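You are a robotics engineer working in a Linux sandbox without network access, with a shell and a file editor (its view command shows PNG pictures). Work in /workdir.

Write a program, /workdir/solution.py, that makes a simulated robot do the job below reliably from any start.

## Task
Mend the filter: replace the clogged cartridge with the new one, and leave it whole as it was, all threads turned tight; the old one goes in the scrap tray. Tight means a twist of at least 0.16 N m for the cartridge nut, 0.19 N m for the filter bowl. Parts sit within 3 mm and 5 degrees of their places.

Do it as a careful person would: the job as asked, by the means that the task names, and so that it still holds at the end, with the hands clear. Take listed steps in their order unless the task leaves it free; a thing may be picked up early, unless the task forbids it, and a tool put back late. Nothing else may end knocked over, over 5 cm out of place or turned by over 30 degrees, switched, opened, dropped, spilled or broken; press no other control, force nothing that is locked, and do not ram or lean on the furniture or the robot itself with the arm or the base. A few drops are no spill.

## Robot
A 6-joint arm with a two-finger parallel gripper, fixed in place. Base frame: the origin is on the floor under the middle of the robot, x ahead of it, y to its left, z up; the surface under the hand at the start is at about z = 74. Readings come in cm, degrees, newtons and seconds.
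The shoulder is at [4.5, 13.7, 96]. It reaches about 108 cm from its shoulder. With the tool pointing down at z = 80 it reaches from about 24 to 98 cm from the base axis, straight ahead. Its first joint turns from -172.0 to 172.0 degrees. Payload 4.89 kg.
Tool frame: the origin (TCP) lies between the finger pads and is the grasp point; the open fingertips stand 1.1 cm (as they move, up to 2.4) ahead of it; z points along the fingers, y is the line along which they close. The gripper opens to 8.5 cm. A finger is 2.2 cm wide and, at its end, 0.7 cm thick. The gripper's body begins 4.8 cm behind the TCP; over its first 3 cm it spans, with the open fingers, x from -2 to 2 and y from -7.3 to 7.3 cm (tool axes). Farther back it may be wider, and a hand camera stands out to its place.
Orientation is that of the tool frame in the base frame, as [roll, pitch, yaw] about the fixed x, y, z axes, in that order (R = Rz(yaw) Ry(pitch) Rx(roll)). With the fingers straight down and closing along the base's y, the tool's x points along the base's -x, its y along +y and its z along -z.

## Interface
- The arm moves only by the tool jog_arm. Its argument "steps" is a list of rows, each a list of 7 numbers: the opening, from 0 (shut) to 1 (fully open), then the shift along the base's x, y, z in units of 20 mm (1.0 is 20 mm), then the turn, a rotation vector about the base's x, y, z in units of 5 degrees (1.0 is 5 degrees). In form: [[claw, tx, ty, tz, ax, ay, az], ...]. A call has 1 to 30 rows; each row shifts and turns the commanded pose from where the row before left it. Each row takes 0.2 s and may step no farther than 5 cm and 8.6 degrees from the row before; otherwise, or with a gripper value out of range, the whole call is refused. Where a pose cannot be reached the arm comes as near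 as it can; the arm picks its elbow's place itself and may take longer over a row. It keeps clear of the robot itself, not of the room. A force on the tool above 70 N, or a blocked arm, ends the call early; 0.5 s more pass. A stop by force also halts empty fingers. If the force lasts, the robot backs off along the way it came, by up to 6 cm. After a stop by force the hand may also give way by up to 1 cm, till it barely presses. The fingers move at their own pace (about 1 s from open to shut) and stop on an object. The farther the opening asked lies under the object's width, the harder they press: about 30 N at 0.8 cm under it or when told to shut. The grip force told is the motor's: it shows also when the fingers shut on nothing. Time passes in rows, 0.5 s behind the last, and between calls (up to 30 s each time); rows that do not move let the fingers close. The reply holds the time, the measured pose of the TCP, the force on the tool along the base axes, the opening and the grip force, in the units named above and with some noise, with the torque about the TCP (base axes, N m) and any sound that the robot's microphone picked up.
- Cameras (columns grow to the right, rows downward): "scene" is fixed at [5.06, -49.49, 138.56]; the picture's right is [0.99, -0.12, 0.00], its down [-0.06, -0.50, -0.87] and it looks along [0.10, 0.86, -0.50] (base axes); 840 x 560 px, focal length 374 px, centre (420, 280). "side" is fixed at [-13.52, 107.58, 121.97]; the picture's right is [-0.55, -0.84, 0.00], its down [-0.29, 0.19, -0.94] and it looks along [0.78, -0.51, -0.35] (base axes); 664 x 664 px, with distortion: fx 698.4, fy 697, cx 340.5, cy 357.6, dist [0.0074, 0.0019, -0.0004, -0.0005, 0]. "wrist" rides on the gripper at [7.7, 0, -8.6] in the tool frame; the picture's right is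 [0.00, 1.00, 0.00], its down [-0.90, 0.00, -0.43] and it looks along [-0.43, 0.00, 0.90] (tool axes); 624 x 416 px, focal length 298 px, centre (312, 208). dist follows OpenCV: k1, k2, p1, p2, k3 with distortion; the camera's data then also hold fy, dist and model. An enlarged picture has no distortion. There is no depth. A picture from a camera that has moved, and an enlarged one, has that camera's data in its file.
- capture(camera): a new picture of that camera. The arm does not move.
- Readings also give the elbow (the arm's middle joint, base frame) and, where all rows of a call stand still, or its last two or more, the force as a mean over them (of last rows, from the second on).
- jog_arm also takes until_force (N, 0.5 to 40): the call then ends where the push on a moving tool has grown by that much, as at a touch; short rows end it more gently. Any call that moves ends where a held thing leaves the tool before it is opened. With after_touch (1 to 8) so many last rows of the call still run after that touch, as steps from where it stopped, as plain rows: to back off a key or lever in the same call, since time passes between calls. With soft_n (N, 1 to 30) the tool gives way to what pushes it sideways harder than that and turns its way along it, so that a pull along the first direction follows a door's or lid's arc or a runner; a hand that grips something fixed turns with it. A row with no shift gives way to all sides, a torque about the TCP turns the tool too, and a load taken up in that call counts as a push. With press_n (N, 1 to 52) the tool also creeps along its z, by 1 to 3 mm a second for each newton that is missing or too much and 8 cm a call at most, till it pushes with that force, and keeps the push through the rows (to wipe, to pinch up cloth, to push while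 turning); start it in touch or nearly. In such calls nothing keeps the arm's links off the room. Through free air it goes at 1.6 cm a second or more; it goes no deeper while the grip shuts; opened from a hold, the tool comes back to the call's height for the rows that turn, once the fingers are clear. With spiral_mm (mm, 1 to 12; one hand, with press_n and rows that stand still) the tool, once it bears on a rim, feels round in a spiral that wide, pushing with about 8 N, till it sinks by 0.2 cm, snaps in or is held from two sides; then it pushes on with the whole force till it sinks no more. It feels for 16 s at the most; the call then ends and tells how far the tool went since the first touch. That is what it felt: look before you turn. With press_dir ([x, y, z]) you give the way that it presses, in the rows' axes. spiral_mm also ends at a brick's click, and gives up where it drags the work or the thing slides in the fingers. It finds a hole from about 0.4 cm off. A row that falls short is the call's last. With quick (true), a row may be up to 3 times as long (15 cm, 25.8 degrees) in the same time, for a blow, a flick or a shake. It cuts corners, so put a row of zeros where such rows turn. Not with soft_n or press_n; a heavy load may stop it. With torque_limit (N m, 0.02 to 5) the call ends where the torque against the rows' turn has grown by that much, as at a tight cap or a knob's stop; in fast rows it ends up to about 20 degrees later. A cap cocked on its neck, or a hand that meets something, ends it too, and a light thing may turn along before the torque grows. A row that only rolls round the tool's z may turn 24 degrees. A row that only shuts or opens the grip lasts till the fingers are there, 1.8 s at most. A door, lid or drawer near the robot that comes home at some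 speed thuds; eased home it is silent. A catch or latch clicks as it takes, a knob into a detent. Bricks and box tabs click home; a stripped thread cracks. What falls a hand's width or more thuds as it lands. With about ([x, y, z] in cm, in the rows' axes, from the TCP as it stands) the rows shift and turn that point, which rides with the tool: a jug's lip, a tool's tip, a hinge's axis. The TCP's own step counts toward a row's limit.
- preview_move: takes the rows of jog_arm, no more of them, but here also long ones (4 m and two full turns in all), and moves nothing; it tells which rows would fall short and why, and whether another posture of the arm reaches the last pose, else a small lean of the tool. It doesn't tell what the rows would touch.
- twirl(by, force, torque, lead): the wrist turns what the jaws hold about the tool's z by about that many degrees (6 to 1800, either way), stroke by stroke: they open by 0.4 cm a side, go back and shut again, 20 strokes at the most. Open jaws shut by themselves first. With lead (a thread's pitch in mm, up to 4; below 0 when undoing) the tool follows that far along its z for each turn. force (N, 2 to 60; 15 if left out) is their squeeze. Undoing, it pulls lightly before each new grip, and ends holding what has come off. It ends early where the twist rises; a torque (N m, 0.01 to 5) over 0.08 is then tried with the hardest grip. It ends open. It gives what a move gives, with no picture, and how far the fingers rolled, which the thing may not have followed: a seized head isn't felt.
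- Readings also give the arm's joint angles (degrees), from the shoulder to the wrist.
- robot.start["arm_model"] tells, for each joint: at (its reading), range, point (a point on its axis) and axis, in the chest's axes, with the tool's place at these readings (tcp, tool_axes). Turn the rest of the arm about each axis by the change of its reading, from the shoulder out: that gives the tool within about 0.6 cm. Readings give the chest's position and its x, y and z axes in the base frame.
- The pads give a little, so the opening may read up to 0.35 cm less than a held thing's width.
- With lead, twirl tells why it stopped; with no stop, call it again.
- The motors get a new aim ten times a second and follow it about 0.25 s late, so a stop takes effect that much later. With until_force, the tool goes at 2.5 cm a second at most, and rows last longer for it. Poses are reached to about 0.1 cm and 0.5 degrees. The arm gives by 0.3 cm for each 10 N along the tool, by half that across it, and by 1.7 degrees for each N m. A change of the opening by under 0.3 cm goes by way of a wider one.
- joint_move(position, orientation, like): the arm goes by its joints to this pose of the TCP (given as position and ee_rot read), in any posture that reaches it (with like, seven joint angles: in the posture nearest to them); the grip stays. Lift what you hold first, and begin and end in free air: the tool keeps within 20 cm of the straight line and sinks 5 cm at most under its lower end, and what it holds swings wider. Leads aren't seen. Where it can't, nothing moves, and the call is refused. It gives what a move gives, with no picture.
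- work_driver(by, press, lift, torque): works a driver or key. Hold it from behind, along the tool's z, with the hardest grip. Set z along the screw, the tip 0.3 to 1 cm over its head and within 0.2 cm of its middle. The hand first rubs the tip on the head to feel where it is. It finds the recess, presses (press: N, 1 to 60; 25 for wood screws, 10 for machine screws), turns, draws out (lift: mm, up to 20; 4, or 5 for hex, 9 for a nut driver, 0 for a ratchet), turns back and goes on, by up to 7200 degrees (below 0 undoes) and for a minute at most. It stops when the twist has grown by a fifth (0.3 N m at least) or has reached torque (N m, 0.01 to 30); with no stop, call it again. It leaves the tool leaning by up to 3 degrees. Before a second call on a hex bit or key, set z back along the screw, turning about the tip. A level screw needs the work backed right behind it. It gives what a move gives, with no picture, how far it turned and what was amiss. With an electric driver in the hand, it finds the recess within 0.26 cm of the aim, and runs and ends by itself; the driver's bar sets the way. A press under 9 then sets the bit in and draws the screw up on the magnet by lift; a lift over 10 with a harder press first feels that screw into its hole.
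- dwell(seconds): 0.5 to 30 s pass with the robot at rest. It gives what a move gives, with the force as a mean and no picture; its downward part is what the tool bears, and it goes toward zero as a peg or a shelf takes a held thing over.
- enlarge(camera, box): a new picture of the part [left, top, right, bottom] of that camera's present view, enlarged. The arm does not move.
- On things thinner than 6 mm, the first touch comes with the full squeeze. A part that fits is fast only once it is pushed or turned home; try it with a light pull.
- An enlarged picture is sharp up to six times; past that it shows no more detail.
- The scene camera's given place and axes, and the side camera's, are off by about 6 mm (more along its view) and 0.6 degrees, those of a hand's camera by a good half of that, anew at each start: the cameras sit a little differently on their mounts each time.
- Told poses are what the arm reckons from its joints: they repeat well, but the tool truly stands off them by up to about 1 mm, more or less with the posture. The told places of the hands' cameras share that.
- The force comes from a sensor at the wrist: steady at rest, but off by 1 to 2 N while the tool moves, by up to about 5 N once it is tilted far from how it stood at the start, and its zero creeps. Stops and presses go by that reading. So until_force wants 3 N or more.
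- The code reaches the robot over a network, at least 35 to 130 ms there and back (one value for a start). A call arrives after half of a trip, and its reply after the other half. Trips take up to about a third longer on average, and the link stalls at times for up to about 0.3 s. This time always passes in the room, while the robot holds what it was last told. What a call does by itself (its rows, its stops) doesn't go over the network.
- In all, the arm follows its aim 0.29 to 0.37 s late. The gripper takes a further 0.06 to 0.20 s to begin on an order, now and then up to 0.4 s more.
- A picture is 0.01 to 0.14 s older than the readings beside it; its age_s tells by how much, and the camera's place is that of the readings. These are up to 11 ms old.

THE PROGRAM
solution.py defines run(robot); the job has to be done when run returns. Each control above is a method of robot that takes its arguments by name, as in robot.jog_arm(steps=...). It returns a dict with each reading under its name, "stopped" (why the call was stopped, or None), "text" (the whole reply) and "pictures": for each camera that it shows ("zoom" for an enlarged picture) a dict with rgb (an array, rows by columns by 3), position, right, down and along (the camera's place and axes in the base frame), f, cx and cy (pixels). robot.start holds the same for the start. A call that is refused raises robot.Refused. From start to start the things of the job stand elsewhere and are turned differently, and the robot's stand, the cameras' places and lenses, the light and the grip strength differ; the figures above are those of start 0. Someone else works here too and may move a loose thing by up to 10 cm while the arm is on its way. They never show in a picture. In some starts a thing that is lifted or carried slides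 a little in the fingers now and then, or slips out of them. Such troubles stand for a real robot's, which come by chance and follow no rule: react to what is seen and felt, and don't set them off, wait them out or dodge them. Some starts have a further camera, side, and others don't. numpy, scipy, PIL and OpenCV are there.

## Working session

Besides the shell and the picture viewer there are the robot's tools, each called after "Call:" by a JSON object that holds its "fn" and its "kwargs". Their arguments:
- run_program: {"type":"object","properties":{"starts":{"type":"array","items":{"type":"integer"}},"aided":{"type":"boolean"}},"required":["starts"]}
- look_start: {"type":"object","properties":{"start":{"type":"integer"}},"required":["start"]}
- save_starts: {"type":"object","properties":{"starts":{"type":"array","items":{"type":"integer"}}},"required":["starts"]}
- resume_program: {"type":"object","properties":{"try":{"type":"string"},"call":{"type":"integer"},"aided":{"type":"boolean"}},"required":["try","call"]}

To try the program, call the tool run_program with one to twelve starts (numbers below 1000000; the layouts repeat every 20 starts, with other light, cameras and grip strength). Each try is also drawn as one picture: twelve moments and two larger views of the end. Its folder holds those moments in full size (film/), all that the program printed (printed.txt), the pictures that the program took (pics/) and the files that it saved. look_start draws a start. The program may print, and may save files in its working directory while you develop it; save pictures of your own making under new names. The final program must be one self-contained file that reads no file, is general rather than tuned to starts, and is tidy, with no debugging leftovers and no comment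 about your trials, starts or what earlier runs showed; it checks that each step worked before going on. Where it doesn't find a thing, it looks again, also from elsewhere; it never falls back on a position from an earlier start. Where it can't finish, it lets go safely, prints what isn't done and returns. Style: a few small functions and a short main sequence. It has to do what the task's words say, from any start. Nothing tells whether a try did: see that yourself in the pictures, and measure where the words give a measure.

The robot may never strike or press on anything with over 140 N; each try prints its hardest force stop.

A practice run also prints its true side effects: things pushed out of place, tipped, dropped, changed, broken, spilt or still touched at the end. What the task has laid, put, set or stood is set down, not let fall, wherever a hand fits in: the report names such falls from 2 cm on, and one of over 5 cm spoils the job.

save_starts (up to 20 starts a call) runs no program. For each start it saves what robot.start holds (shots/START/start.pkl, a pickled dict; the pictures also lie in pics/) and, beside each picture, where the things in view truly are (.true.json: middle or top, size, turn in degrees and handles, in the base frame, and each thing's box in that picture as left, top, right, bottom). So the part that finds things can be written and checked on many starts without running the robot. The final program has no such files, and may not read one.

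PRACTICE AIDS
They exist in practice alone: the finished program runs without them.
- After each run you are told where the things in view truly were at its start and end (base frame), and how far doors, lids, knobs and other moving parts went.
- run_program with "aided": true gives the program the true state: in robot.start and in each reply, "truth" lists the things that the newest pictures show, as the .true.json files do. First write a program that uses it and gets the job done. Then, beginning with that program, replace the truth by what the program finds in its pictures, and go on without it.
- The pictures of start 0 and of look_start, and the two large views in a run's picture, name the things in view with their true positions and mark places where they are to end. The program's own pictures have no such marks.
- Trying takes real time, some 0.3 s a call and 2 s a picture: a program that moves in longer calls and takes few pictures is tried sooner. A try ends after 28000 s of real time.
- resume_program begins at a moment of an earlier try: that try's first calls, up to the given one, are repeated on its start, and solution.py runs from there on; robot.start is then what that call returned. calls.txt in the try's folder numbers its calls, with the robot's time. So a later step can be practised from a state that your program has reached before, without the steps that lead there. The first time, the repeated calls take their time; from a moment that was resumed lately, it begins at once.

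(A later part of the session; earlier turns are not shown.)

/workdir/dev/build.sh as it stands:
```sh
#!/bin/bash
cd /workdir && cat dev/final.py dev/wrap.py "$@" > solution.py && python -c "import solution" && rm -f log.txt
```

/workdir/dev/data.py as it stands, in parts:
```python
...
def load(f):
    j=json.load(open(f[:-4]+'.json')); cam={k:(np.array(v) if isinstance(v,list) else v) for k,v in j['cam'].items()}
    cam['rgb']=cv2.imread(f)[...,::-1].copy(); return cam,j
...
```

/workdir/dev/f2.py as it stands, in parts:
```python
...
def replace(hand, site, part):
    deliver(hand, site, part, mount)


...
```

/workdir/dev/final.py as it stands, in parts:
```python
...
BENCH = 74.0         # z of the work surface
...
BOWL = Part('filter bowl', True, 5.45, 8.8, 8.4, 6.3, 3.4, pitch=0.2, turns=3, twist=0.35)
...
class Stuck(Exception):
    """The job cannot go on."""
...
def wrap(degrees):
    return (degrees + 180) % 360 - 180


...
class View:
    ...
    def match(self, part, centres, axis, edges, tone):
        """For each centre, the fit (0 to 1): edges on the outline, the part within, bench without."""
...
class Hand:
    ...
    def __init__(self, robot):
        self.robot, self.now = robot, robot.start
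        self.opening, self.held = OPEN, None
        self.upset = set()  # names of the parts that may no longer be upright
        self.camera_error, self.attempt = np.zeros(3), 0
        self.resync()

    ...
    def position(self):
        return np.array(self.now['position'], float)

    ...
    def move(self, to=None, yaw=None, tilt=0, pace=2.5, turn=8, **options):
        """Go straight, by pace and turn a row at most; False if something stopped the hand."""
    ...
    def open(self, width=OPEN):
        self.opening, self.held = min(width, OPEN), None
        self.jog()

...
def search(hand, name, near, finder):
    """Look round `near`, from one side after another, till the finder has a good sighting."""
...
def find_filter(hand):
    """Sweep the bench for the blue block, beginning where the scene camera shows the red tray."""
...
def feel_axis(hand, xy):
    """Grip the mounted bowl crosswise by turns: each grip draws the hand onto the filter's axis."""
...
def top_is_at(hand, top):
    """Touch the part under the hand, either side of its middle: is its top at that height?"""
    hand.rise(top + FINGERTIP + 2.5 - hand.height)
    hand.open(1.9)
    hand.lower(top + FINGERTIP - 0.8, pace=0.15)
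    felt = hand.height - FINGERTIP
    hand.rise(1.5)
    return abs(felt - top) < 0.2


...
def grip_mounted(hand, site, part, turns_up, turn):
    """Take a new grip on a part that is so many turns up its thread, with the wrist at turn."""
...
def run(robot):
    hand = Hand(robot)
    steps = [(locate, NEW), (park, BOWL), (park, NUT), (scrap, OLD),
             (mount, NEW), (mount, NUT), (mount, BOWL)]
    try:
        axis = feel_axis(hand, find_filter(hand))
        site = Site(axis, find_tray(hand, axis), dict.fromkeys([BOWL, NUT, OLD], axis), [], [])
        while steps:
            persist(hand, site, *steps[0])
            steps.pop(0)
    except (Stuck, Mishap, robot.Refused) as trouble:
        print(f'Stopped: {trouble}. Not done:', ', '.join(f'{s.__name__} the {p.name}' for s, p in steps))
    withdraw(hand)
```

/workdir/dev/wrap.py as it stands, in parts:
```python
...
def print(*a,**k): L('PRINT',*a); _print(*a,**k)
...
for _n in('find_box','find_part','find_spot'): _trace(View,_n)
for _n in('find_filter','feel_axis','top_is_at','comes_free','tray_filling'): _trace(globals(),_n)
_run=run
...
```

Call:
{"fn": "run_program", "kwargs": {"starts": [364,365,366,367,368,369,370,371,372,373,374,375]}}

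```text
start 364: the program ran to its end; ended at 753 s after 337 calls; force stops 0; side effects: none; picture: runs/048_start364/film.png
truly, at the start (base frame, cm): new cartridge middle [84.3, 40.1, 76.7], turned 127.0 degrees; cartridge nut middle [66.5, 45.3, 83.8], turned -45.0 degrees; filter bowl middle [66.5, 45.3, 81.8], turned -45.0 degrees; clogged cartridge middle [66.5, 45.3, 80.1], turned -45.0 degrees; scrap top [55.9, 65.8, 74.4], turned -42.0 degrees
truly, at the end (base frame, cm): new cartridge middle [66.5, 45.3, 80.1], turned -51.0 degrees; cartridge nut middle [66.5, 45.3, 83.8], turned 57.0 degrees; filter bowl middle [66.5, 45.3, 81.8], turned 179.0 degrees; clogged cartridge middle [56.1, 65.8, 77.1], turned -22.0 degrees; scrap top [55.9, 65.8, 74.4], turned -42.0 degrees; scrap tray middle [55.9, 65.8, 75.7], turned -42.0 degrees

start 365: the program ran to its end; ended at 777 s after 347 calls; force stops 0; side effects: none; picture: runs/048_start365/film.png
truly, at the start (base frame, cm): new cartridge middle [71.3, 35.8, 76.7], turned 94.0 degrees; cartridge nut middle [77.1, 41.7, 83.8], turned -45.0 degrees; filter bowl middle [77.1, 41.7, 81.8], turned -45.0 degrees; clogged cartridge middle [77.1, 41.7, 80.1], turned -45.0 degrees
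truly, at the end (base frame, cm): new cartridge middle [77.0, 41.8, 80.1], turned -84.0 degrees; cartridge nut middle [77.1, 41.7, 83.8], turned 35.0 degrees; filter bowl middle [77.1, 41.7, 81.8], turned 179.0 degrees; clogged cartridge middle [66.8, 62.3, 77.1], turned -24.0 degrees; scrap top [66.4, 62.3, 74.4], turned -42.0 degrees; scrap tray middle [66.4, 62.3, 75.7], turned -42.0 degrees
new cartridge: it is not where it was seen

start 366: the program ran to its end; ended at 726 s after 344 calls; force stops 0; side effects: none; picture: runs/048_start366/film.png
truly, at the start (base frame, cm): new cartridge middle [78.2, 31.6, 76.7], turned 150.0 degrees; cartridge nut middle [70.0, 48.8, 83.8], turned -45.0 degrees; filter bowl middle [70.0, 48.8, 81.8], turned -45.0 degrees; clogged cartridge middle [70.0, 48.8, 80.1], turned -45.0 degrees; scrap top [59.4, 69.3, 74.4], turned -42.0 degrees
truly, at the end (base frame, cm): new cartridge middle [70.0, 48.8, 80.1], turned -21.0 degrees; cartridge nut middle [70.0, 48.8, 83.8], turned 34.0 degrees; filter bowl middle [70.0, 48.8, 81.8], turned 178.0 degrees; clogged cartridge middle [59.9, 69.5, 77.1], turned -24.0 degrees; scrap top [59.4, 69.3, 74.4], turned -42.0 degrees; scrap tray middle [59.4, 69.3, 75.7], turned -42.0 degrees
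cartridge nut: it is not where it was seen

start 367: the program ran to its end; ended at 691 s after 333 calls; force stops 0; side effects: none; picture: runs/048_start367/film.png
truly, at the start (base frame, cm): new cartridge middle [75.4, 30.4, 76.7], turned 71.0 degrees; cartridge nut middle [62.9, 41.7, 83.8], turned -45.0 degrees; filter bowl middle [62.9, 41.7, 81.8], turned -45.0 degrees; clogged cartridge middle [62.9, 41.7, 80.1], turned -45.0 degrees; scrap top [52.3, 62.2, 74.4], turned -42.0 degrees
truly, at the end (base frame, cm): new cartridge middle [63.0, 41.8, 80.1], turned -103.0 degrees; cartridge nut middle [62.9, 41.7, 83.8], turned 32.0 degrees; filter bowl middle [62.9, 41.7, 81.8], turned 178.0 degrees; clogged cartridge middle [52.3, 62.5, 77.1], turned -21.0 degrees; scrap top [52.3, 62.2, 74.4], turned -42.0 degrees; scrap tray middle [52.3, 62.2, 75.7], turned -42.0 degrees

start 368: the program ran to its end; ended at 742 s after 341 calls; force stops 0; side effects: none; picture: runs/048_start368/film.png
truly, at the start (base frame, cm): new cartridge middle [50.5, 42.6, 76.7], turned 165.0 degrees; cartridge nut middle [62.9, 34.6, 83.8], turned -45.0 degrees; filter bowl middle [62.9, 34.6, 81.8], turned -45.0 degrees; clogged cartridge middle [62.9, 34.6, 80.1], turned -45.0 degrees
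truly, at the end (base frame, cm): new cartridge middle [62.9, 34.7, 80.1], turned -56.0 degrees; cartridge nut middle [62.9, 34.6, 83.8], turned 36.0 degrees; filter bowl middle [62.9, 34.6, 81.8], turned 178.0 degrees; clogged cartridge middle [52.5, 55.3, 77.1], turned -18.0 degrees; scrap top [52.3, 55.2, 74.4], turned -42.0 degrees; scrap tray middle [52.3, 55.2, 75.7], turned -42.0 degrees

start 369: the program ran to its end; ended at 942 s after 415 calls; force stops 0; side effects: none; picture: runs/048_start369/film.png
truly, at the start (base frame, cm): new cartridge middle [51.1, 36.7, 76.7], turned 43.0 degrees; cartridge nut middle [59.4, 45.3, 83.8], turned -45.0 degrees; filter bowl middle [59.4, 45.3, 81.8], turned -45.0 degrees; clogged cartridge middle [59.4, 45.3, 80.1], turned -45.0 degrees; scrap top [48.8, 65.8, 74.4], turned -42.0 degrees
truly, at the end (base frame, cm): new cartridge middle [59.4, 45.3, 80.1], turned -139.0 degrees; cartridge nut middle [59.4, 45.3, 83.8], turned 51.0 degrees; filter bowl middle [59.4, 45.3, 81.8], turned -174.0 degrees; clogged cartridge middle [48.8, 66.0, 76.0], turned -127.0 degrees; scrap top [48.8, 65.8, 74.4], turned -42.0 degrees; scrap tray middle [48.8, 65.8, 75.7], turned -42.0 degrees
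clogged cartridge: it slipped out of the fingers
clogged cartridge: it slipped out of the fingers
clogged cartridge, on the filter: the fingers did not close on it
cartridge nut: it is not where it was seen

start 370: the program ran to its end; ended at 703 s after 336 calls; force stops 0; side effects: none; picture: runs/048_start370/film.png
truly, at the start (base frame, cm): new cartridge middle [48.7, 31.0, 76.7], turned 91.0 degrees; cartridge nut middle [55.9, 41.7, 83.8], turned -45.0 degrees; filter bowl middle [55.9, 41.7, 81.8], turned -45.0 degrees; clogged cartridge middle [55.9, 41.7, 80.1], turned -45.0 degrees; scrap top [45.3, 62.2, 74.4], turned -42.0 degrees; scrap tray middle [45.3, 62.2, 75.7], turned -42.0 degrees
truly, at the end (base frame, cm): new cartridge middle [55.9, 41.7, 80.1], turned -114.0 degrees; cartridge nut middle [55.9, 41.7, 83.8], turned 34.0 degrees; filter bowl middle [55.9, 41.7, 81.8], turned -179.0 degrees; clogged cartridge middle [45.4, 62.5, 77.1], turned -19.0 degrees; scrap top [45.3, 62.2, 74.4], turned -42.0 degrees; scrap tray middle [45.3, 62.2, 75.7], turned -42.0 degrees

start 371: the program ran to its end; ended at 739 s after 334 calls; force stops 0; side effects: none; picture: runs/048_start371/film.png
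truly, at the start (base frame, cm): new cartridge middle [54.7, 49.1, 76.7], turned -136.0 degrees; cartridge nut middle [66.5, 52.3, 83.8], turned -45.0 degrees; filter bowl middle [66.5, 52.3, 81.8], turned -45.0 degrees; clogged cartridge middle [66.5, 52.3, 80.1], turned -45.0 degrees; scrap top [55.9, 72.8, 74.4], turned -42.0 degrees
truly, at the end (base frame, cm): new cartridge middle [66.5, 52.3, 80.1], turned 61.0 degrees; cartridge nut middle [66.5, 52.3, 83.8], turned 33.0 degrees; filter bowl middle [66.5, 52.3, 81.8], turned 179.0 degrees; clogged cartridge middle [56.0, 73.1, 77.1], turned -23.0 degrees; scrap top [55.9, 72.8, 74.4], turned -42.0 degrees; scrap tray middle [55.9, 72.8, 75.7], turned -42.0 degrees

start 372: the program ran to its end; ended at 912 s after 416 calls; force stops 0; side effects: none; picture: runs/048_start372/film.png
truly, at the start (base frame, cm): new cartridge middle [55.5, 34.4, 76.7], turned -179.0 degrees; cartridge nut middle [70.0, 34.6, 83.8], turned -45.0 degrees; filter bowl middle [70.0, 34.6, 81.8], turned -45.0 degrees; clogged cartridge middle [70.0, 34.6, 80.1], turned -45.0 degrees; scrap top [59.4, 55.2, 74.4], turned -42.0 degrees
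truly, at the end (base frame, cm): new cartridge middle [70.0, 34.6, 80.1], turned 146.0 degrees; cartridge nut middle [47.3, 43.5, 74.9], turned -101.0 degrees; filter bowl middle [62.1, 23.2, 78.4], turned -5.0 degrees; clogged cartridge middle [59.8, 55.4, 77.1], turned -33.0 degrees; scrap top [59.4, 55.2, 74.4], turned -42.0 degrees; scrap tray middle [59.4, 55.2, 75.7], turned -42.0 degrees
new cartridge: it is not down on its seat
new cartridge: it is not down on its seat
new cartridge: it is not down on its seat
new cartridge: it is not down on its seat
new cartridge: it is not down on its seat
new cartridge: it is not down on its seat
new cartridge: it is not down on its seat
new cartridge: it is not down on its seat
new cartridge: it is not down on its seat
new cartridge: it is not down on its seat
new cartridge: it is not down on its seat
new cartridge: it is not down on its seat
new cartridge: it is not down on its seat
new cartridge: it is not down on its seat
Stopped: too many mishaps with the new cartridge. Not done: mount the new cartridge, mount the cartridge nut, mount the filter bowl

start 373: the program ran to its end; ended at 844 s after 377 calls; force stops 0; side effects: none; picture: runs/048_start373/film.png
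truly, at the start (base frame, cm): new cartridge middle [62.2, 56.2, 76.7], turned -36.0 degrees; cartridge nut middle [55.9, 48.8, 83.8], turned -45.0 degrees; filter bowl middle [55.9, 48.8, 81.8], turned -45.0 degrees; clogged cartridge middle [55.9, 48.8, 80.1], turned -45.0 degrees; scrap top [45.3, 69.3, 74.4], turned -42.0 degrees
truly, at the end (base frame, cm): new cartridge middle [55.9, 48.7, 80.1], turned 25.0 degrees; cartridge nut middle [55.9, 48.8, 83.8], turned 50.0 degrees; filter bowl middle [55.9, 48.8, 81.8], turned 174.0 degrees; clogged cartridge middle [45.5, 69.6, 77.1], turned -21.0 degrees; scrap top [45.3, 69.3, 74.4], turned -42.0 degrees; scrap tray middle [45.3, 69.3, 75.7], turned -42.0 degrees
new cartridge: it slipped out of the fingers
new cartridge, on the filter: the fingers did not close on it

start 374: the program ran to its end; ended at 737 s after 347 calls; force stops 0; side effects: none; picture: runs/048_start374/film.png
truly, at the start (base frame, cm): new cartridge middle [82.9, 26.3, 76.7], turned -5.0 degrees; cartridge nut middle [70.0, 41.7, 83.8], turned -45.0 degrees; filter bowl middle [70.0, 41.7, 81.8], turned -45.0 degrees; clogged cartridge middle [70.0, 41.7, 80.1], turned -45.0 degrees
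truly, at the end (base frame, cm): new cartridge middle [70.0, 41.8, 80.1], turned -175.0 degrees; cartridge nut middle [70.0, 41.7, 83.8], turned 35.0 degrees; filter bowl middle [70.0, 41.7, 81.8], turned 179.0 degrees; clogged cartridge middle [59.5, 62.5, 77.1], turned -22.0 degrees; scrap top [59.4, 62.2, 74.4], turned -42.0 degrees; scrap tray middle [59.4, 62.2, 75.7], turned -42.0 degrees
new cartridge: it is not where it was seen

start 375: the program ran to its end; ended at 853 s after 395 calls; force stops 0; side effects: none; picture: runs/048_start375/film.png
truly, at the start (base frame, cm): new cartridge middle [66.0, 26.4, 76.7], turned 81.0 degrees; cartridge nut middle [55.9, 48.8, 83.8], turned -45.0 degrees; filter bowl middle [55.9, 48.8, 81.8], turned -45.0 degrees; clogged cartridge middle [55.9, 48.8, 80.1], turned -45.0 degrees; scrap top [45.3, 69.3, 74.4], turned -42.0 degrees; scrap tray middle [45.3, 69.3, 75.7], turned -42.0 degrees
truly, at the end (base frame, cm): new cartridge middle [55.8, 48.8, 80.1], turned 49.0 degrees; cartridge nut middle [55.9, 48.8, 83.8], turned 53.0 degrees; filter bowl middle [55.9, 48.8, 81.8], turned 180.0 degrees; clogged cartridge middle [45.5, 69.6, 77.1], turned -21.0 degrees; scrap top [45.3, 69.3, 74.4], turned -42.0 degrees; scrap tray middle [45.3, 69.3, 75.7], turned -42.0 degrees
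new cartridge: it slipped out of the fingers
new cartridge: it lay on its side
```

```bash
cd /workdir && dev/build.sh && sed -n 195,240p runs/048_start372/calls.txt | tr '\n' ';'; python - <<'EOF'
import glob,re,numpy as np
# felt heights in the logged whole runs
res={}
for f in sorted(glob.glob('/workdir/runs/03[0-29]_*/log.txt')):
    for m in re.finditer(r'^\d+ (\w+) lower<top_is_at<mount \S+ p\[([^\]]+)\].*? F\[([^\]]+)\].* w([\d.]+)',open(f).read(),re.M):
        z=float(m[2].split(',')[2]); res.setdefault(m[1],[]).append((round(z-74-2.38,2),float(m[4]),float(m[3].split(',')[2])))
for k,v in res.items(): a=np.array(v); print(k,len(a),np.percentile(a[:,0],[0,5,50,95,100]),np.percentile(a[:,1],[0,50,100]),np.percentile(a[:,2],[0,50,100]))
EOF
```

```text
195 358.0 s jog_arm;196 360.5 s jog_arm;197 365.6 s jog_arm;198 366.6 s jog_arm;199 373.2 s jog_arm;200 376.3 s jog_arm;201 377.6 s jog_arm;202 378.9 s jog_arm;203 380.4 s jog_arm;204 385.0 s jog_arm;205 385.9 s jog_arm;206 387.0 s jog_arm;207 391.3 s jog_arm;208 392.8 s jog_arm;209 393.7 s jog_arm;210 394.6 s jog_arm;211 398.5 s jog_arm;212 400.0 s jog_arm;213 402.1 s jog_arm;214 406.6 s jog_arm;215 413.3 s jog_arm;216 416.5 s jog_arm;217 417.8 s jog_arm;218 419.1 s jog_arm;219 420.6 s jog_arm;220 424.8 s jog_arm;221 425.7 s jog_arm;222 426.8 s jog_arm;223 431.1 s jog_arm;224 432.2 s jog_arm;225 433.7 s jog_arm;226 434.6 s jog_arm;227 435.5 s jog_arm;228 439.4 s jog_arm;229 440.9 s jog_arm;230 443.0 s jog_arm;231 447.5 s jog_arm;232 454.2 s jog_arm;233 457.5 s jog_arm;234 458.8 s jog_arm;235 460.1 s jog_arm;236 461.6 s jog_arm;237 465.8 s jog_arm;238 466.7 s jog_arm;239 467.8 s jog_arm;240 472.1 s jog_arm;newc 48 [8.82  8.847 8.93  8.99  9.03 ] [1.82 1.89 1.95] [-0.5   0.65  1.6 ]
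cnut 48 [10.64   10.65   10.73   10.7865 10.83  ] [1.83 1.92 1.96] [-0.3  0.8  1.6]
filterbowl 48 [12.14  12.157 12.26  12.32  12.37 ] [1.84  1.915 1.97 ] [0.1 1.  2.8]
```

Call:
{"fn": "run_program", "kwargs": {"starts": [372], "aided": true}}

```text
start 372: the program ran to its end; ended at 918 s after 412 calls; force stops 0; side effects: none; picture: runs/049_start372/film.png
truly, at the start (base frame, cm): new cartridge middle [55.5, 34.4, 76.7], turned -179.0 degrees; cartridge nut middle [70.0, 34.6, 83.8], turned -45.0 degrees; filter bowl middle [70.0, 34.6, 81.8], turned -45.0 degrees; clogged cartridge middle [70.0, 34.6, 80.1], turned -45.0 degrees; scrap top [59.4, 55.2, 74.4], turned -42.0 degrees
truly, at the end (base frame, cm): new cartridge middle [70.0, 34.7, 80.1], turned 145.0 degrees; cartridge nut middle [67.2, 10.9, 74.9], turned -133.0 degrees; filter bowl middle [61.7, 23.8, 78.4], turned -2.0 degrees; clogged cartridge middle [59.7, 55.4, 77.1], turned -20.0 degrees; scrap top [59.4, 55.2, 74.4], turned -42.0 degrees; scrap tray middle [59.4, 55.2, 75.7], turned -42.0 degrees
new cartridge: it is not down on its seat
new cartridge: it is not down on its seat
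new cartridge: it is not down on its seat
new cartridge: it is not down on its seat
new cartridge: it is not down on its seat
new cartridge: it is not down on its seat
new cartridge: it is not down on its seat
new cartridge: it is not down on its seat
new cartridge: it is not down on its seat
new cartridge: it is not down on its seat
new cartridge: it is not down on its seat
new cartridge: it is not down on its seat
new cartridge: it is not down on its seat
new cartridge: it is not down on its seat
Stopped: too many mishaps with the new cartridge. Not done: mount the new cartridge, mount the cartridge nut, mount the filter bowl
```

```bash
cd /workdir && awk '/travel<put_on/{f=1} f' runs/049_start372/log.txt | cut -c1-210 | head -36; grep "lower<top_is_at" runs/049_start372/log.txt | cut -c1-130; echo; grep "grip_crosswise\|set_down" runs/049_start372/log.txt | cut -c1-150; echo;  awk '/travel<put_on/{f=1} f' runs/039_start342/log.txt | cut -c1-210 | head -10
```

```text
192 newc travel<put_on<mount t365.2 p[55.58, 34.53, 92.2] r[-180.0, -0.2, 152.0] F[-0.2, 0.3, -0.3] Tz-0.01 w3.4 g45
193 newc travel<put_on<mount t370.9 p[70.1, 34.55, 92.19] r[180.0, -0.1, -13.7] F[-0.7, -0.2, -0.5] Tz0.01 w3.4 g45
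194 newc settle<put_on<mount t371.8 p[70.13, 34.6, 92.22] r[-180.0, -0.1, -13.8] F[-0.3, 0.1, -0.6] Tz-0.01 w3.4 g45
195 newc lower<put_on<mount t378.5 p[70.13, 34.58, 84.71] r[-180.0, -0.1, -13.8] F[-0.4, 0.0, -0.1] Tz0.02 w3.4 g45
196 newc lower<put_on<mount t381.6 p[70.09, 34.6, 82.17] r[-180.0, -0.1, -13.8] F[-0.4, 0.1, 1.2] Tz0.02 w3.4 g44 stopped in row 13: the force on the tool changed by as much as was asked; the commanded pose now
197 newc open<mount t382.9 p[70.09, 34.59, 82.17] r[-180.0, -0.1, -13.8] F[-0.65, -0.03, 0.42] Tz0.03 w4.96 g0
198 newc top_is_at<mount t384.2 p[70.09, 34.58, 87.79] r[-180.0, -0.2, -13.8] F[-0.7, -0.3, 0.3] Tz-0.01 w4.96 g0
199 newc open<top_is_at<mount t385.5 p[70.09, 34.58, 87.79] r[-180.0, -0.2, -13.8] F[-0.53, -0.43, 0.03] Tz0.01 w1.88 g0
200 newc lower<top_is_at<mount t390.0 p[70.08, 34.62, 85.51] r[-179.9, -0.2, -13.8] F[-0.3, -0.5, 0.3] Tz0.03 w1.88 g0 stopped in row 20: the force on the tool changed by as much as was asked; the commanded pos
201 newc top_is_at<mount t390.9 p[70.06, 34.63, 87.0] r[-180.0, -0.2, -13.8] F[-0.6, 0.2, -0.2] Tz0.0 w1.88 g0
   = top_is_at 0.0 cpu0.0
PRINT new cartridge: it is not down on its seat
202 newc travel<take_off<fetch t392.0 p[70.08, 34.6, 89.85] r[-180.0, -0.2, -13.8] F[0.0, -0.5, -0.1] Tz0.01 w1.88 g0
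203 newc travel<take_off<fetch t396.3 p[70.11, 34.58, 89.88] r[179.9, 0.1, -153.8] F[-0.4, -0.3, 0.0] Tz0.01 w1.88 g0
204 newc open<grip_mounted<take_off t397.8 p[70.11, 34.57, 89.88] r[179.9, 0.1, -153.8] F[-0.18, -0.41, 0.09] Tz0.01 w4.96 g0
205 newc grip_mounted<take_off<fetch t398.7 p[70.11, 34.57, 89.88] r[179.9, 0.1, -153.8] F[-0.22, -0.4, 0.04] Tz0.01 w4.96 g0
206 newc grip_mounted<take_off<fetch t399.6 p[70.11, 34.57, 89.88] r[179.8, 0.0, -162.4] F[-0.5, -0.4, 0.3] Tz0.02 w4.96 g0
207 newc lower<grip_mounted<take_off t403.5 p[70.16, 34.61, 82.04] r[179.8, 0.0, -162.4] F[-0.4, -0.2, 0.1] Tz0.02 w4.96 g0
208 newc open<take<grip_mounted t405.0 p[70.15, 34.61, 82.04] r[179.8, 0.0, -162.4] F[-0.44, -0.22, 0.38] Tz0.02 w3.4 g44
209 newc travel<put_on<mount t407.1 p[70.1, 34.6, 92.17] r[179.8, 0.0, -162.4] F[-0.5, -0.3, -0.3] Tz0.01 w3.4 g45
210 newc travel<put_on<mount t411.6 p[70.11, 34.61, 92.15] r[179.8, -0.1, -13.9] F[-0.8, 0.1, -0.2] Tz0.01 w3.32 g45
211 newc lower<put_on<mount t418.4 p[70.14, 34.63, 84.67] r[179.8, -0.1, -14.0] F[-0.7, 0.0, -0.2] Tz0.02 w3.32 g45
212 newc lower<put_on<mount t421.4 p[70.14, 34.63, 82.07] r[179.9, -0.1, -14.0] F[-0.3, -0.2, 0.8] Tz0.02 w3.32 g45 stopped in row 13: the force on the tool changed by as much as was asked; the commanded pose n
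213 newc open<mount t422.8 p[70.14, 34.63, 82.07] r[179.8, -0.1, -14.0] F[-0.48, -0.25, 0.44] Tz0.03 w5.0 g0
214 newc top_is_at<mount t424.1 p[70.13, 34.62, 87.82] r[179.9, -0.2, -14.0] F[-0.7, 0.2, -0.3] Tz0.0 w5.04 g0
215 newc open<top_is_at<mount t425.6 p[70.12, 34.62, 87.74] r[179.9, -0.2, -13.5] F[-0.4, 0.14, -0.25] Tz0.01 w1.92 g0
216 newc lower<top_is_at<mount t429.8 p[70.14, 34.65, 85.51] r[179.9, -0.1, -13.5] F[-0.7, 0.0, 0.5] Tz0.01 w1.92 g0 stopped in row 19: the force on the tool changed by as much as was asked; the commanded pose 
217 newc top_is_at<mount t430.7 p[70.1, 34.64, 86.99] r[179.9, -0.2, -13.5] F[-1.2, 0.0, -0.1] Tz0.01 w1.92 g0
   = top_is_at 0.0 cpu0.0
PRINT new cartridge: it is not down on its seat
218 newc travel<take_off<fetch t431.8 p[70.12, 34.62, 89.93] r[179.9, -0.2, -13.5] F[-0.4, 0.0, -0.4] Tz0.01 w1.92 g0
219 newc travel<take_off<fetch t436.2 p[70.13, 34.61, 89.92] r[179.8, 0.2, -153.7] F[-0.5, 0.0, -0.5] Tz0.03 w1.92 g0
220 newc open<grip_mounted<take_off t437.7 p[70.13, 34.61, 89.92] r[179.8, 0.2, -153.7] F[-0.63, 0.02, -0.27] Tz0.03 w5.04 g0
221 newc grip_mounted<take_off<fetch t438.6 p[70.13, 34.61, 89.92] r[179.8, 0.2, -153.7] F[-0.55, 0.04, -0.19] Tz0.04 w5.04 g0
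222 newc grip_mounted<take_off<fetch t439.6 p[70.12, 34.61, 89.92] r[179.8, 0.2, -162.1] F[-0.7, 0.2, 0.0] Tz0.02 w5.04 g0
223 newc lower<grip_mounted<take_off t443.5 p[70.12, 34.61, 82.02] r[179.8, 0.1, -162.1] F[-0.3, 0.1, 0.4] Tz0.03 w5.04 g0
200 newc lower<top_is_at<mount t390.0 p[70.08, 34.62, 85.51] r[-179.9, -0.2, -13.8] F[-0.3, -0.5, 0.3] Tz0.03 w1.88 g0 stopped in 
216 newc lower<top_is_at<mount t429.8 p[70.14, 34.65, 85.51] r[179.9, -0.1, -13.5] F[-0.7, 0.0, 0.5] Tz0.01 w1.92 g0 stopped in ro
232 newc lower<top_is_at<mount t470.1 p[70.11, 34.6, 85.51] r[-179.9, -0.1, -13.8] F[-1.0, -0.2, 0.3] Tz0.02 w1.88 g0 stopped in r
248 newc lower<top_is_at<mount t510.5 p[70.17, 34.6, 85.51] r[-180.0, 0.1, -13.8] F[-0.9, -0.3, 0.6] Tz0.02 w1.88 g0 stopped in ro
264 newc lower<top_is_at<mount t550.6 p[70.14, 34.63, 85.53] r[-179.9, 0.1, -13.9] F[-0.5, -0.5, 0.9] Tz0.02 w1.88 g0 stopped in r
281 newc lower<top_is_at<mount t591.2 p[70.09, 34.67, 85.53] r[179.9, -0.2, -13.6] F[-0.6, -0.3, 0.6] Tz0.02 w1.88 g0 stopped in r
297 newc lower<top_is_at<mount t631.2 p[70.08, 34.66, 85.52] r[-179.8, 0.2, -13.9] F[-0.6, -0.8, 1.2] Tz0.02 w1.88 g0 stopped in r
313 newc lower<top_is_at<mount t671.2 p[70.09, 34.65, 85.49] r[-180.0, -0.1, -14.2] F[-0.2, -0.4, 0.9] Tz0.03 w1.88 g0 stopped in 
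329 newc lower<top_is_at<mount t711.0 p[70.13, 34.69, 85.52] r[179.9, 0.1, -14.0] F[-0.2, -0.5, 0.6] Tz0.04 w1.88 g0 stopped in ro
345 newc lower<top_is_at<mount t750.9 p[70.03, 34.63, 85.51] r[-179.9, -0.2, -14.0] F[-0.4, 0.0, 0.4] Tz0.03 w1.88 g0 stopped in r
361 newc lower<top_is_at<mount t790.8 p[70.07, 34.66, 85.52] r[-179.9, 0.0, -14.0] F[-0.9, -0.1, 0.4] Tz0.03 w1.92 g0 stopped in r
377 newc lower<top_is_at<mount t831.1 p[70.18, 34.66, 85.48] r[180.0, 0.2, -13.9] F[-0.5, -0.2, 0.2] Tz0.04 w1.92 g0 stopped in ro
393 newc lower<top_is_at<mount t871.0 p[70.09, 34.64, 85.5] r[-180.0, -0.1, -13.7] F[-0.7, 0.0, 0.2] Tz0.02 w1.92 g0 stopped in ro
409 newc lower<top_is_at<mount t911.2 p[70.11, 34.68, 85.5] r[-179.9, 0.1, -13.9] F[-0.3, -0.1, -0.3] Tz0.01 w1.92 g0 stopped in r

72 filterbowl travel<set_down<park t130.2 p[70.09, 34.6, 93.84] r[-180.0, 0.1, -2.5] F[-0.3, -0.4, -0.9] Tz0.0 w5.48 g43
73 filterbowl travel<set_down<park t135.0 p[61.75, 23.82, 93.87] r[-179.8, -0.2, -158.9] F[-0.1, 0.1, -0.5] Tz-0.01 w5.48 g44
74 filterbowl lower<set_down<park t140.5 p[61.71, 23.81, 82.34] r[179.9, 0.2, -158.8] F[-0.4, 0.1, -0.2] Tz0.0 w5.48 g44
75 filterbowl lower<set_down<park t145.1 p[61.75, 23.84, 80.31] r[179.9, 0.2, -158.8] F[-0.1, 0.0, 0.3] Tz-0.01 w5.48 g44 stopped in row 20: the force
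76 filterbowl open<set_down<park t146.6 p[61.75, 23.84, 80.31] r[179.9, 0.2, -158.8] F[-0.17, -0.05, 0.14] Tz-0.02 w7.88 g0
77 filterbowl travel<set_down<park t148.7 p[61.7, 23.79, 89.92] r[179.9, 0.2, -158.8] F[-0.2, -0.4, -0.1] Tz-0.01 w7.88 g0
78 filterbowl travel<set_down<park t149.6 p[61.72, 23.8, 89.9] r[179.9, 0.2, -158.8] F[-0.2, -0.1, -0.2] Tz-0.02 w7.88 g0
147 cnut travel<set_down<park t268.6 p[70.09, 34.65, 90.09] r[179.9, 0.1, -2.1] F[-0.2, -0.2, 0.1] Tz-0.02 w2.48 g45
148 cnut travel<set_down<park t273.6 p[67.24, 10.88, 90.07] r[-179.9, 0.0, -170.6] F[-0.2, 0.0, 0.1] Tz0.0 w2.48 g45
149 cnut lower<set_down<park t279.1 p[67.23, 10.91, 78.53] r[-179.9, 0.0, -170.6] F[-0.3, -0.1, 0.1] Tz0.03 w2.48 g45
150 cnut lower<set_down<park t283.6 p[67.24, 10.9, 76.6] r[-180.0, 0.0, -170.6] F[-0.2, -0.3, 0.6] Tz0.02 w2.48 g45 stopped in row 19: the force on th
151 cnut open<set_down<park t285.1 p[67.24, 10.9, 76.6] r[-179.9, 0.0, -170.6] F[-0.3, -0.29, 0.32] Tz0.02 w4.84 g0
152 cnut travel<set_down<park t287.6 p[67.23, 10.89, 89.92] r[-179.9, 0.0, -170.6] F[0.2, 0.0, -0.1] Tz0.02 w4.84 g0
153 cnut travel<set_down<park t288.5 p[67.29, 10.83, 89.81] r[-180.0, 0.0, -170.6] F[0.0, -0.2, 0.0] Tz0.01 w4.84 g0
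168 cloggedc travel<set_down<scrap t314.1 p[59.89, 55.44, 92.2] r[-180.0, 0.0, -137.1] F[-0.4, -0.1, -0.2] Tz-0.01 w3.4 g45
169 cloggedc lower<set_down<scrap t319.4 p[59.89, 55.45, 81.2] r[-180.0, 0.0, -137.1] F[-0.2, -0.1, 0.1] Tz0.0 w3.4 g44
170 cloggedc lower<set_down<scrap t323.9 p[59.88, 55.41, 79.08] r[-180.0, 0.0, -137.1] F[0.0, -0.1, 0.5] Tz0.02 w3.4 g45 stopped in row 20: the force 
171 cloggedc open<set_down<scrap t325.2 p[59.88, 55.42, 79.08] r[-180.0, 0.0, -137.1] F[-0.2, -0.16, 0.34] Tz0.02 w5.88 g0
172 cloggedc travel<set_down<scrap t327.5 p[59.85, 55.41, 89.87] r[-180.0, 0.0, -137.1] F[-0.3, -0.1, 0.1] Tz0.01 w5.88 g0
173 cloggedc travel<set_down<scrap t328.4 p[59.85, 55.41, 89.85] r[-180.0, 0.0, -137.1] F[-0.2, -0.2, -0.4] Tz0.0 w5.88 g0
186 newc open<grip_crosswise<pick_up t351.4 p[55.65, 34.53, 82.39] r[-180.0, -0.1, -118.0] F[-0.45, -0.36, 0.62] Tz0.0 w5.84 g0
187 newc lower<grip_crosswise<pick_up t353.7 p[55.59, 34.58, 78.69] r[-180.0, -0.1, -118.0] F[-0.3, 0.0, 0.3] Tz0.02 w5.84 g0
188 newc open<take<grip_crosswise t355.4 p[55.59, 34.58, 78.71] r[-180.0, -0.1, -118.0] F[-0.33, -0.09, 0.74] Tz0.02 w3.4 g45
189 newc open<grip_crosswise<pick_up t356.7 p[55.59, 34.58, 78.71] r[-180.0, -0.1, -118.0] F[-0.22, -0.04, 0.55] Tz0.01 w5.48 g0
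190 newc grip_crosswise<pick_up<fetch t361.0 p[55.63, 34.55, 78.7] r[-180.0, -0.2, 152.0] F[-0.3, 0.3, -0.1] Tz0.02 w5.48 g0
191 newc open<take<grip_crosswise t362.7 p[55.63, 34.55, 78.72] r[-180.0, -0.2, 152.0] F[-0.23, 0.09, 0.26] Tz0.0 w3.4 g45

192 newc travel<put_on<mount t352.5 p[89.23, 33.65, 92.16] r[-180.0, 0.1, 165.1] F[-0.3, -0.4, -0.4] Tz-0.01 w3.26 g39
193 newc travel<put_on<mount t358.0 p[70.07, 41.58, 92.2] r[-180.0, -0.3, -10.1] F[0.3, -0.2, -0.3] Tz0.0 w3.26 g39
194 newc lower<put_on<mount t364.7 p[70.01, 41.59, 84.68] r[-180.0, -0.2, -10.2] F[-0.5, 0.4, 0.6] Tz0.01 w3.26 g39
195 newc lower<put_on<mount t367.9 p[70.07, 41.61, 82.07] r[-180.0, -0.2, -10.2] F[0.2, -0.8, 0.7] Tz0.0 w3.26 g39 stopped in row 13: the force on the tool changed by as much as was asked; the commanded pose no
196 newc open<mount t369.2 p[70.07, 41.61, 82.07] r[-180.0, -0.2, -10.2] F[0.02, -0.95, 0.58] Tz-0.01 w4.99 g0
197 newc top_is_at<mount t370.5 p[70.04, 41.58, 87.74] r[-180.0, -0.3, -10.2] F[-1.3, 0.0, 0.1] Tz0.01 w4.99 g0
198 newc open<top_is_at<mount t372.0 p[70.05, 41.58, 87.73] r[-180.0, -0.2, -9.7] F[-0.82, -0.45, 0.04] Tz0.01 w1.89 g0
199 newc lower<top_is_at<mount t376.4 p[70.08, 41.59, 85.34] r[-180.0, -0.2, -9.7] F[-0.3, -0.9, 1.4] Tz0.0 w1.89 g0 stopped in row 19: the force on the tool changed by as much as was asked; the commanded pose 
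200 newc top_is_at<mount t377.3 p[70.06, 41.58, 86.85] r[-180.0, -0.3, -9.7] F[-0.6, -0.6, -0.4] Tz-0.02 w1.89 g0
   = top_is_at 1.0 cpu0.0
```

```bash
cd /workdir && python - <<'EOF'
import glob,re,numpy as np
R=[]
for f in sorted(glob.glob('/workdir/runs/03[0-29]_*/log.txt')):
    t=open(f).read(); d={}
    for m in re.finditer(r'^\d+ (\w+) lower<top_is_at<mount \S+ p\[([^\]]+)\]',t,re.M): d[m[1]]=float(m[2].split(',')[2])-76.38
    w=np.mean([float(x) for x in re.findall(r'filterbowl open<take<grip_mounted.* w([\d.]+)',t)])
    R.append([d['newc']-8.9,d['cnut']-10.7,d['filterbowl']-12.2,w])
R=np.array(R); print(R.mean(0).round(3),R.std(0).round(3)); print(np.corrcoef(R.T).round(2))
print('minus bowl',(R[:,:2]-R[:,2:3]).mean(0).round(3),(R[:,:2]-R[:,2:3]).std(0).round(3),abs(R[:,:2]-R[:,2:3]).max(0))
t=open('/workdir/runs/049_start372/log.txt').read()
print(np.mean([float(x) for x in re.findall(r'filterbowl open<take<grip_mounted.* w([\d.]+)',t)]))
U={}
for f in sorted(glob.glob('/workdir/runs/0[234]*/log.txt')):
    for m in re.finditer(r'^\d+ (\w+) lower<top_is_at<check_upright \S+ p\[([^\]]+)\]',open(f).read(),re.M): U.setdefault(m[1],[]).append(round(float(m[2].split(',')[2])-76.38,2))
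for k,v in U.items(): print(k,sorted(v))
M={}
for f in sorted(glob.glob('/workdir/runs/0[1234]*/log.txt')):
    if '372' in f: continue
    for m in re.finditer(r'^\d+ (\w+) lower<top_is_at<mount \S+ p\[([^\]]+)\]',open(f).read(),re.M): M.setdefault(m[1],[]).append(round(float(m[2].split(',')[2])-76.38,2))
for k,v in M.items(): print(k,len(v),sorted(v)[:5],sorted(v)[-5:])
EOF
python - <<'EOF'
import json,glob
f=sorted(glob.glob('/workdir/runs/049_start372/v_*json'))[-1]
j=json.load(open(f)); print(json.dumps(j['truth'])[:1500])
EOF
```

```text
[0.03  0.024 0.06  5.511] [0.043 0.039 0.045 0.014]
[[ 1.    0.92  0.94 -0.19]
 [ 0.92  1.    0.93 -0.21]
 [ 0.94  0.93  1.   -0.17]
 [-0.19 -0.21 -0.17  1.  ]]
minus bowl [-0.031 -0.037] [0.016 0.017] [0.07 0.06]
5.51
filterbowl [8.75, 8.78, 8.79, 8.8, 8.82, 8.83, 8.83, 8.83, 8.84, 8.84, 8.85, 8.85, 8.86, 8.87, 8.94]
newc [5.51, 5.52, 5.52, 5.52, 5.53, 5.55, 5.55, 5.55, 5.56, 5.56, 5.58]
cnut [1.4, 1.43, 1.43, 1.44, 1.44, 1.44, 1.45, 1.46, 1.47, 1.77, 1.79, 1.79, 1.8, 1.81, 1.82, 1.83, 1.83, 1.83, 1.85, 1.85, 1.85, 1.85, 1.86, 1.87, 1.87, 1.87, 1.92, 2.18]
newc 137 [8.82, 8.82, 8.82, 8.82, 8.84] [9.02, 9.02, 9.03, 9.05, 9.05]
cnut 133 [10.59, 10.61, 10.63, 10.64, 10.65] [10.81, 10.81, 10.81, 10.83, 10.83]
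filterbowl 133 [12.13, 12.14, 12.15, 12.15, 12.15] [12.36, 12.36, 12.37, 12.39, 12.6]
{"new cartridge": {"name": "new cartridge", "centre": [55.5, 34.4, 76.7], "size": [3.4, 3.4, 5.5], "yaw": -179.0, "tilt": 0, "foot_top_z": [74.0, 79.5]}, "cartridge nut": {"name": "cartridge nut", "centre": [67.2, 10.9, 74.9], "size": [2.5, 2.5, 1.8], "yaw": -133.0, "tilt": 0, "foot_top_z": [74.0, 75.8]}, "filter bowl": {"name": "filter bowl", "centre": [61.7, 23.8, 78.4], "size": [5.6, 5.5, 8.8], "yaw": -2.0, "tilt": 0, "foot_top_z": [74.0, 82.8]}, "clogged cartridge": {"name": "clogged cartridge", "centre": [59.7, 55.4, 77.1], "size": [3.4, 3.4, 5.5], "yaw": -20.0, "tilt": 0, "foot_top_z": [74.4, 79.9]}, "scrap": {"name": "scrap", "top": [59.4, 55.2, 74.4], "size": [14.4, 10.4], "yaw": -42.0}, "scrap tray": {"name": "scrap tray", "centre": [59.4, 55.2, 75.7], "size": [15.0, 11.0, 3.5], "yaw": -42.0, "tilt": 0, "foot_top_z": [74.0, 77.5]}, "leaflet": {"name": "leaflet", "centre": [84.4, 65.1, 87.3], "size": [42.0, 19.3, 26.5], "yaw": -31.0, "tilt": 0, "foot_top_z": [74.0, 100.5]}}
```

```bash
cd /workdir && grep -H -B6 -A3 "filterbowl lower<top_is_at<mount.*, 88.98\]" runs/0*/log.txt | cut -c1-230; grep -H -B4 -A3 "cnut lower<top_is_at<check_upright.*, 78.56\]" runs/0*/log.txt | cut -c1-230; grep -n "BENCH\|top_is_at" dev/final.py
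```

```text
runs/027_start251/log.txt-351 filterbowl open<take<grip_mounted t732.8 p[66.12, 52.22, 84.28] r[-180.0, 1.0, 11.1] F[-0.92, 5.97, 0.36] Tz0.0 w5.56 g35
runs/027_start251/log.txt-352 filterbowl stroke<run_down<mount t733.6 p[66.12, 52.22, 84.28] r[-180.0, 1.0, 11.1] F[-1.8, 7.4, 1.9] Tz0.01 w5.56 g36
runs/027_start251/log.txt-353 filterbowl stroke<run_down<mount t736.4 p[66.22, 52.59, 84.23] r[-179.8, 1.1, -48.2] F[0.2, 1.1, -0.4] Tz-0.03 w5.56 g35 stopped in row 6: the torque grew by the amount asked; the commanded pose is no
runs/027_start251/log.txt-354 filterbowl open<mount t737.7 p[66.21, 52.59, 84.23] r[-179.8, 1.1, -48.2] F[0.3, 0.43, -0.25] Tz0.01 w7.04 g0
runs/027_start251/log.txt-355 filterbowl top_is_at<mount t738.9 p[66.18, 52.53, 91.09] r[-180.0, 0.1, -48.2] F[0.6, -0.1, -1.1] Tz0.0 w7.04 g0
runs/027_start251/log.txt-356 filterbowl open<top_is_at<mount t740.4 p[66.18, 52.53, 91.12] r[-180.0, 0.1, -48.2] F[0.08, -0.2, -0.74] Tz0.0 w1.92 g0
runs/027_start251/log.txt:357 filterbowl lower<top_is_at<mount t744.5 p[66.23, 52.55, 88.98] r[-180.0, 0.1, -48.2] F[0.1, 0.0, 1.1] Tz0.02 w1.92 g0 stopped in row 18: the force on the tool changed by as much as was asked; the comm
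runs/027_start251/log.txt-358 filterbowl top_is_at<mount t745.4 p[66.18, 52.52, 90.43] r[-180.0, 0.1, -48.2] F[0.5, -0.6, -0.8] Tz0.0 w1.92 g0
runs/027_start251/log.txt-   = top_is_at 0.0 cpu0.0
runs/027_start251/log.txt-PRINT filter bowl: it is not down on its seat
runs/036_start270/log.txt-205 cnut open<take<grip_crosswise t427.1 p[24.64, 58.83, 76.56] r[179.9, 0.0, -147.8] F[0.13, 0.04, 0.27] Tz0.03 w2.72 g32
runs/036_start270/log.txt-206 cnut open<check_upright<pick_up t428.5 p[24.64, 58.83, 76.56] r[179.9, 0.0, -147.8] F[0.13, 0.01, 0.21] Tz0.03 w4.52 g0
runs/036_start270/log.txt-207 cnut top_is_at<check_upright<pick_up t429.6 p[24.62, 58.83, 80.68] r[179.8, 0.1, -147.8] F[0.2, -0.2, -0.3] Tz0.01 w4.52 g0
runs/036_start270/log.txt-208 cnut open<top_is_at<check_upright t430.9 p[24.62, 58.83, 80.67] r[179.9, 0.0, -147.8] F[0.12, -0.25, -0.26] Tz0.02 w1.92 g0
runs/036_start270/log.txt:209 cnut lower<top_is_at<check_upright t434.9 p[24.64, 58.83, 78.56] r[179.9, 0.0, -147.8] F[0.5, -0.3, 1.1] Tz0.03 w1.92 g0 stopped in row 17: the force on the tool changed by as much as was asked; the c
runs/036_start270/log.txt-210 cnut top_is_at<check_upright<pick_up t435.9 p[24.63, 58.84, 80.01] r[179.8, 0.0, -147.8] F[0.3, 0.0, 0.0] Tz0.01 w1.92 g0
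runs/036_start270/log.txt-   = top_is_at 0.0 cpu0.0
runs/036_start270/log.txt-211 cnut travel<overlook<search t438.0 p[24.61, 58.81, 89.9] r[179.9, 0.0, -147.8] F[0.4, 0.1, -0.2] Tz0.01 w1.92 g0
13:BENCH = 74.0         # z of the work surface
132:        return self.eye + rays * (BENCH + height - self.eye[2]) / rays[:, 2:]
147:                ring = np.c_[xy + (size[1] / 2 + 4) * heading(ROUND), np.full(len(ROUND), BENCH)]
155:        grid = np.mgrid[-11:11:0.25, -11:11:0.25, :1].T[0] + [*xy, BENCH + 1.8]
199:        grain = max(1, part.width * self.focal / (self.eye[2] - BENCH - part.height / 2) / 28)
249:        return self.position[2] - BENCH
313:        if not (risen and self.move([*xy, BENCH + max(clear, height)], yaw, **options)):
400:def top_is_at(hand, top):
560:    hand.move([*spot + ahead * heading(hand.yaw), BENCH + height + 0.5], tilt=-50, turn=5)
608:    if not top_is_at(hand, part.height):
718:    if not top_is_at(hand, part.seat + part.height):
```

```bash
cd /workdir && python - <<'EOF'
s=open('dev/final.py').read()
def rep(a,b):
    global s
    assert s.count(a)==1,a
    s=s.replace(a,b)
rep("        self.camera_error, self.attempt = np.zeros(3), 0\n","        self.bench = BENCH  # as the arm reckons it\n        self.camera_error, self.attempt = np.zeros(3), 0\n")
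rep("return self.position[2] - BENCH","return self.position[2] - self.bench")
rep("[*xy, BENCH + max(clear, height)]","[*xy, self.bench + max(clear, height)]")
rep("BENCH + height + 0.5]","hand.bench + height + 0.5]")
rep('''def top_is_at(hand, top):
    """Touch the part under the hand, either side of its middle: is its top at that height?"""
''','''def top_error(hand, top):
    """Touch the part under the hand, either side of its middle: how far is its top above that height?"""
''')
rep('''    return abs(felt - top) < 0.2
''','''    return felt - top


def feel_height(hand, axis):
    """Touch the top of the mounted bowl, and learn from it how far the arm's z is off."""
    hand.move([*axis, hand.aim[2]])
    error = top_error(hand, BOWL.seat + BOWL.height)
    if abs(error) > 0.7:
        raise Stuck('cannot feel the top of the bowl')
    hand.bench += error
''')
rep("if not top_is_at(hand, part.height):","if abs(top_error(hand, part.height)) > 0.2:")
rep("if not top_is_at(hand, part.seat + part.height):","if abs(top_error(hand, part.seat + part.height)) > 0.2:")
rep('''        axis = feel_axis(hand, find_filter(hand))
''','''        axis = feel_axis(hand, find_filter(hand))
        feel_height(hand, axis)
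''')
open('dev/final.py','w').write(s)
w=open('dev/wrap.py').read().replace("'top_is_at'","'top_error'"); open('dev/wrap.py','w').write(w)
EOF
dev/build.sh; python - <<'EOF'
import glob,re,numpy as np,collections
D=collections.defaultdict(list)
P=lambda v:np.percentile(v,[0,1,5,50,95,99,100]).round(2)
for f in sorted(glob.glob('/workdir/runs/03[0-39]_*/log.txt')+glob.glob('/workdir/runs/02[4-9]_*/log.txt')):
    t=open(f).read()
    for m in re.finditer(r'^\d+ (\w+) open<take<(\w+) .* w([\d.]+) g',t,re.M):
        if float(m[3])>1: D['take',m[1],m[2]].append(float(m[3]))
    L=t.split('\n')
    for i,l in enumerate(L):
        m=re.match(r'\d+ (\w+) comes_free<(\w+)\S* \S+ p\[([^\]]+)\].*F\[([^\]]+)\]',l)
        if m and 'comes_free' not in L[i-1]:
            z0=re.search(r'p\[([^\]]+)\]',L[i-1]); 
            if not z0: continue
            dz=float(m[3].split(',')[2])-float(z0[1].split(',')[2]); fz=float(m[4].split(',')[2])
            free='= comes_free 1' in L[i+1]
            D['free' if free else 'fast',m[1],m[2],'dz'].append(dz); D['free' if free else 'fast',m[1],m[2],'fz'].append(fz)
for k in sorted(D): print(k,len(D[k]),P(D[k]))
EOF
```

```text
('fast', 'cnut', 'put_on', 'dz') 113 [0.   0.   0.   0.   0.01 0.01 0.01]
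('fast', 'cnut', 'put_on', 'fz') 113 [-16.1  -15.9  -15.24 -12.3   -9.66  -9.01  -8.9 ]
('fast', 'cnut', 'take_off', 'dz') 720 [-0.02  0.    0.    0.    0.01  0.01  0.01]
('fast', 'cnut', 'take_off', 'fz') 720 [-15.3  -14.   -13.3  -10.1   -7.7   -6.52  -6.1 ]
('fast', 'filterbowl', 'put_on', 'dz') 113 [0.   0.   0.   0.   0.01 0.01 0.01]
('fast', 'filterbowl', 'put_on', 'fz') 113 [-17.1  -16.6  -16.4  -14.9  -10.54  -4.59  -3.5 ]
('fast', 'filterbowl', 'take_off', 'dz') 379 [0.   0.   0.   0.   0.01 0.01 0.01]
('fast', 'filterbowl', 'take_off', 'fz') 379 [-14.   -13.22 -11.01  -9.6   -6.79  -5.5   -4.3 ]
('free', 'cnut', 'put_on', 'dz') 14 [0.37 0.37 0.37 0.41 0.45 0.47 0.48]
('free', 'cnut', 'put_on', 'fz') 14 [-0.9  -0.85 -0.64 -0.2   0.23  0.29  0.3 ]
('free', 'cnut', 'take_off', 'dz') 120 [0.32 0.34 0.37 0.44 0.52 0.54 0.55]
('free', 'cnut', 'take_off', 'fz') 120 [-1.3  -1.08 -1.   -0.3   0.4   0.82  0.9 ]
('free', 'filterbowl', 'put_on', 'dz') 1 [0.36 0.36 0.36 0.36 0.36 0.36 0.36]
('free', 'filterbowl', 'put_on', 'fz') 1 [-0.6 -0.6 -0.6 -0.6 -0.6 -0.6 -0.6]
('free', 'filterbowl', 'take_off', 'dz') 132 [0.31 0.34 0.36 0.44 0.52 0.54 0.56]
('free', 'filterbowl', 'take_off', 'fz') 132 [-1.7 -1.5 -1.3 -0.7  0.   0.1  0.3]
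('take', 'cloggedc', 'grip_crosswise') 4 [3.29 3.29 3.29 3.31 3.33 3.33 3.33]
('take', 'cloggedc', 'grip_fallen') 10 [3.24 3.24 3.26 5.77 5.85 5.85 5.85]
('take', 'cloggedc', 'grip_mounted') 118 [3.26 3.26 3.28 3.32 3.4  3.41 3.41]
('take', 'cnut', 'draw_near') 4 [2.43 2.43 2.43 2.46 2.49 2.49 2.49]
('take', 'cnut', 'grip_crosswise') 391 [2.39 2.39 2.39 2.47 2.5  4.83 4.92]
('take', 'cnut', 'grip_fallen') 28 [2.39 2.39 2.39 2.43 2.7  4.33 4.92]
('take', 'cnut', 'grip_mounted') 1642 [2.39 2.39 2.4  2.48 2.5  2.5  4.92]
('take', 'cnut', 'tip') 27 [2.39 2.39 2.39 2.41 2.49 4.29 4.92]
('take', 'filterbowl', 'draw_near') 2 [5.53 5.55 5.65 6.72 7.79 7.89 7.91]
('take', 'filterbowl', 'feel_axis') 504 [5.42 5.42 5.43 5.52 5.57 5.58 5.58]
('take', 'filterbowl', 'grip_crosswise') 330 [5.38 5.4  5.42 5.52 5.57 5.58 5.58]
('take', 'filterbowl', 'grip_fallen') 26 [5.4  5.41 5.43 6.   7.91 7.92 7.92]
('take', 'filterbowl', 'grip_mounted') 984 [3.26 3.39 5.43 5.52 5.57 7.88 7.94]
('take', 'filterbowl', 'tip') 13 [5.55 5.55 5.55 5.57 5.6  5.61 5.61]
('take', 'newc', 'draw_near') 4 [3.28 3.28 3.28 3.28 3.31 3.31 3.31]
('take', 'newc', 'grip_crosswise') 302 [3.26 3.26 3.28 3.35 3.4  3.41 3.41]
('take', 'newc', 'grip_fallen') 8 [3.27 3.27 3.27 3.34 3.36 3.36 3.36]
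('take', 'newc', 'grip_mounted') 7 [5.8  5.8  5.8  5.84 5.85 5.85 5.85]
('take', 'newc', 'tip') 8 [3.27 3.27 3.27 3.28 3.29 3.29 3.29]
```

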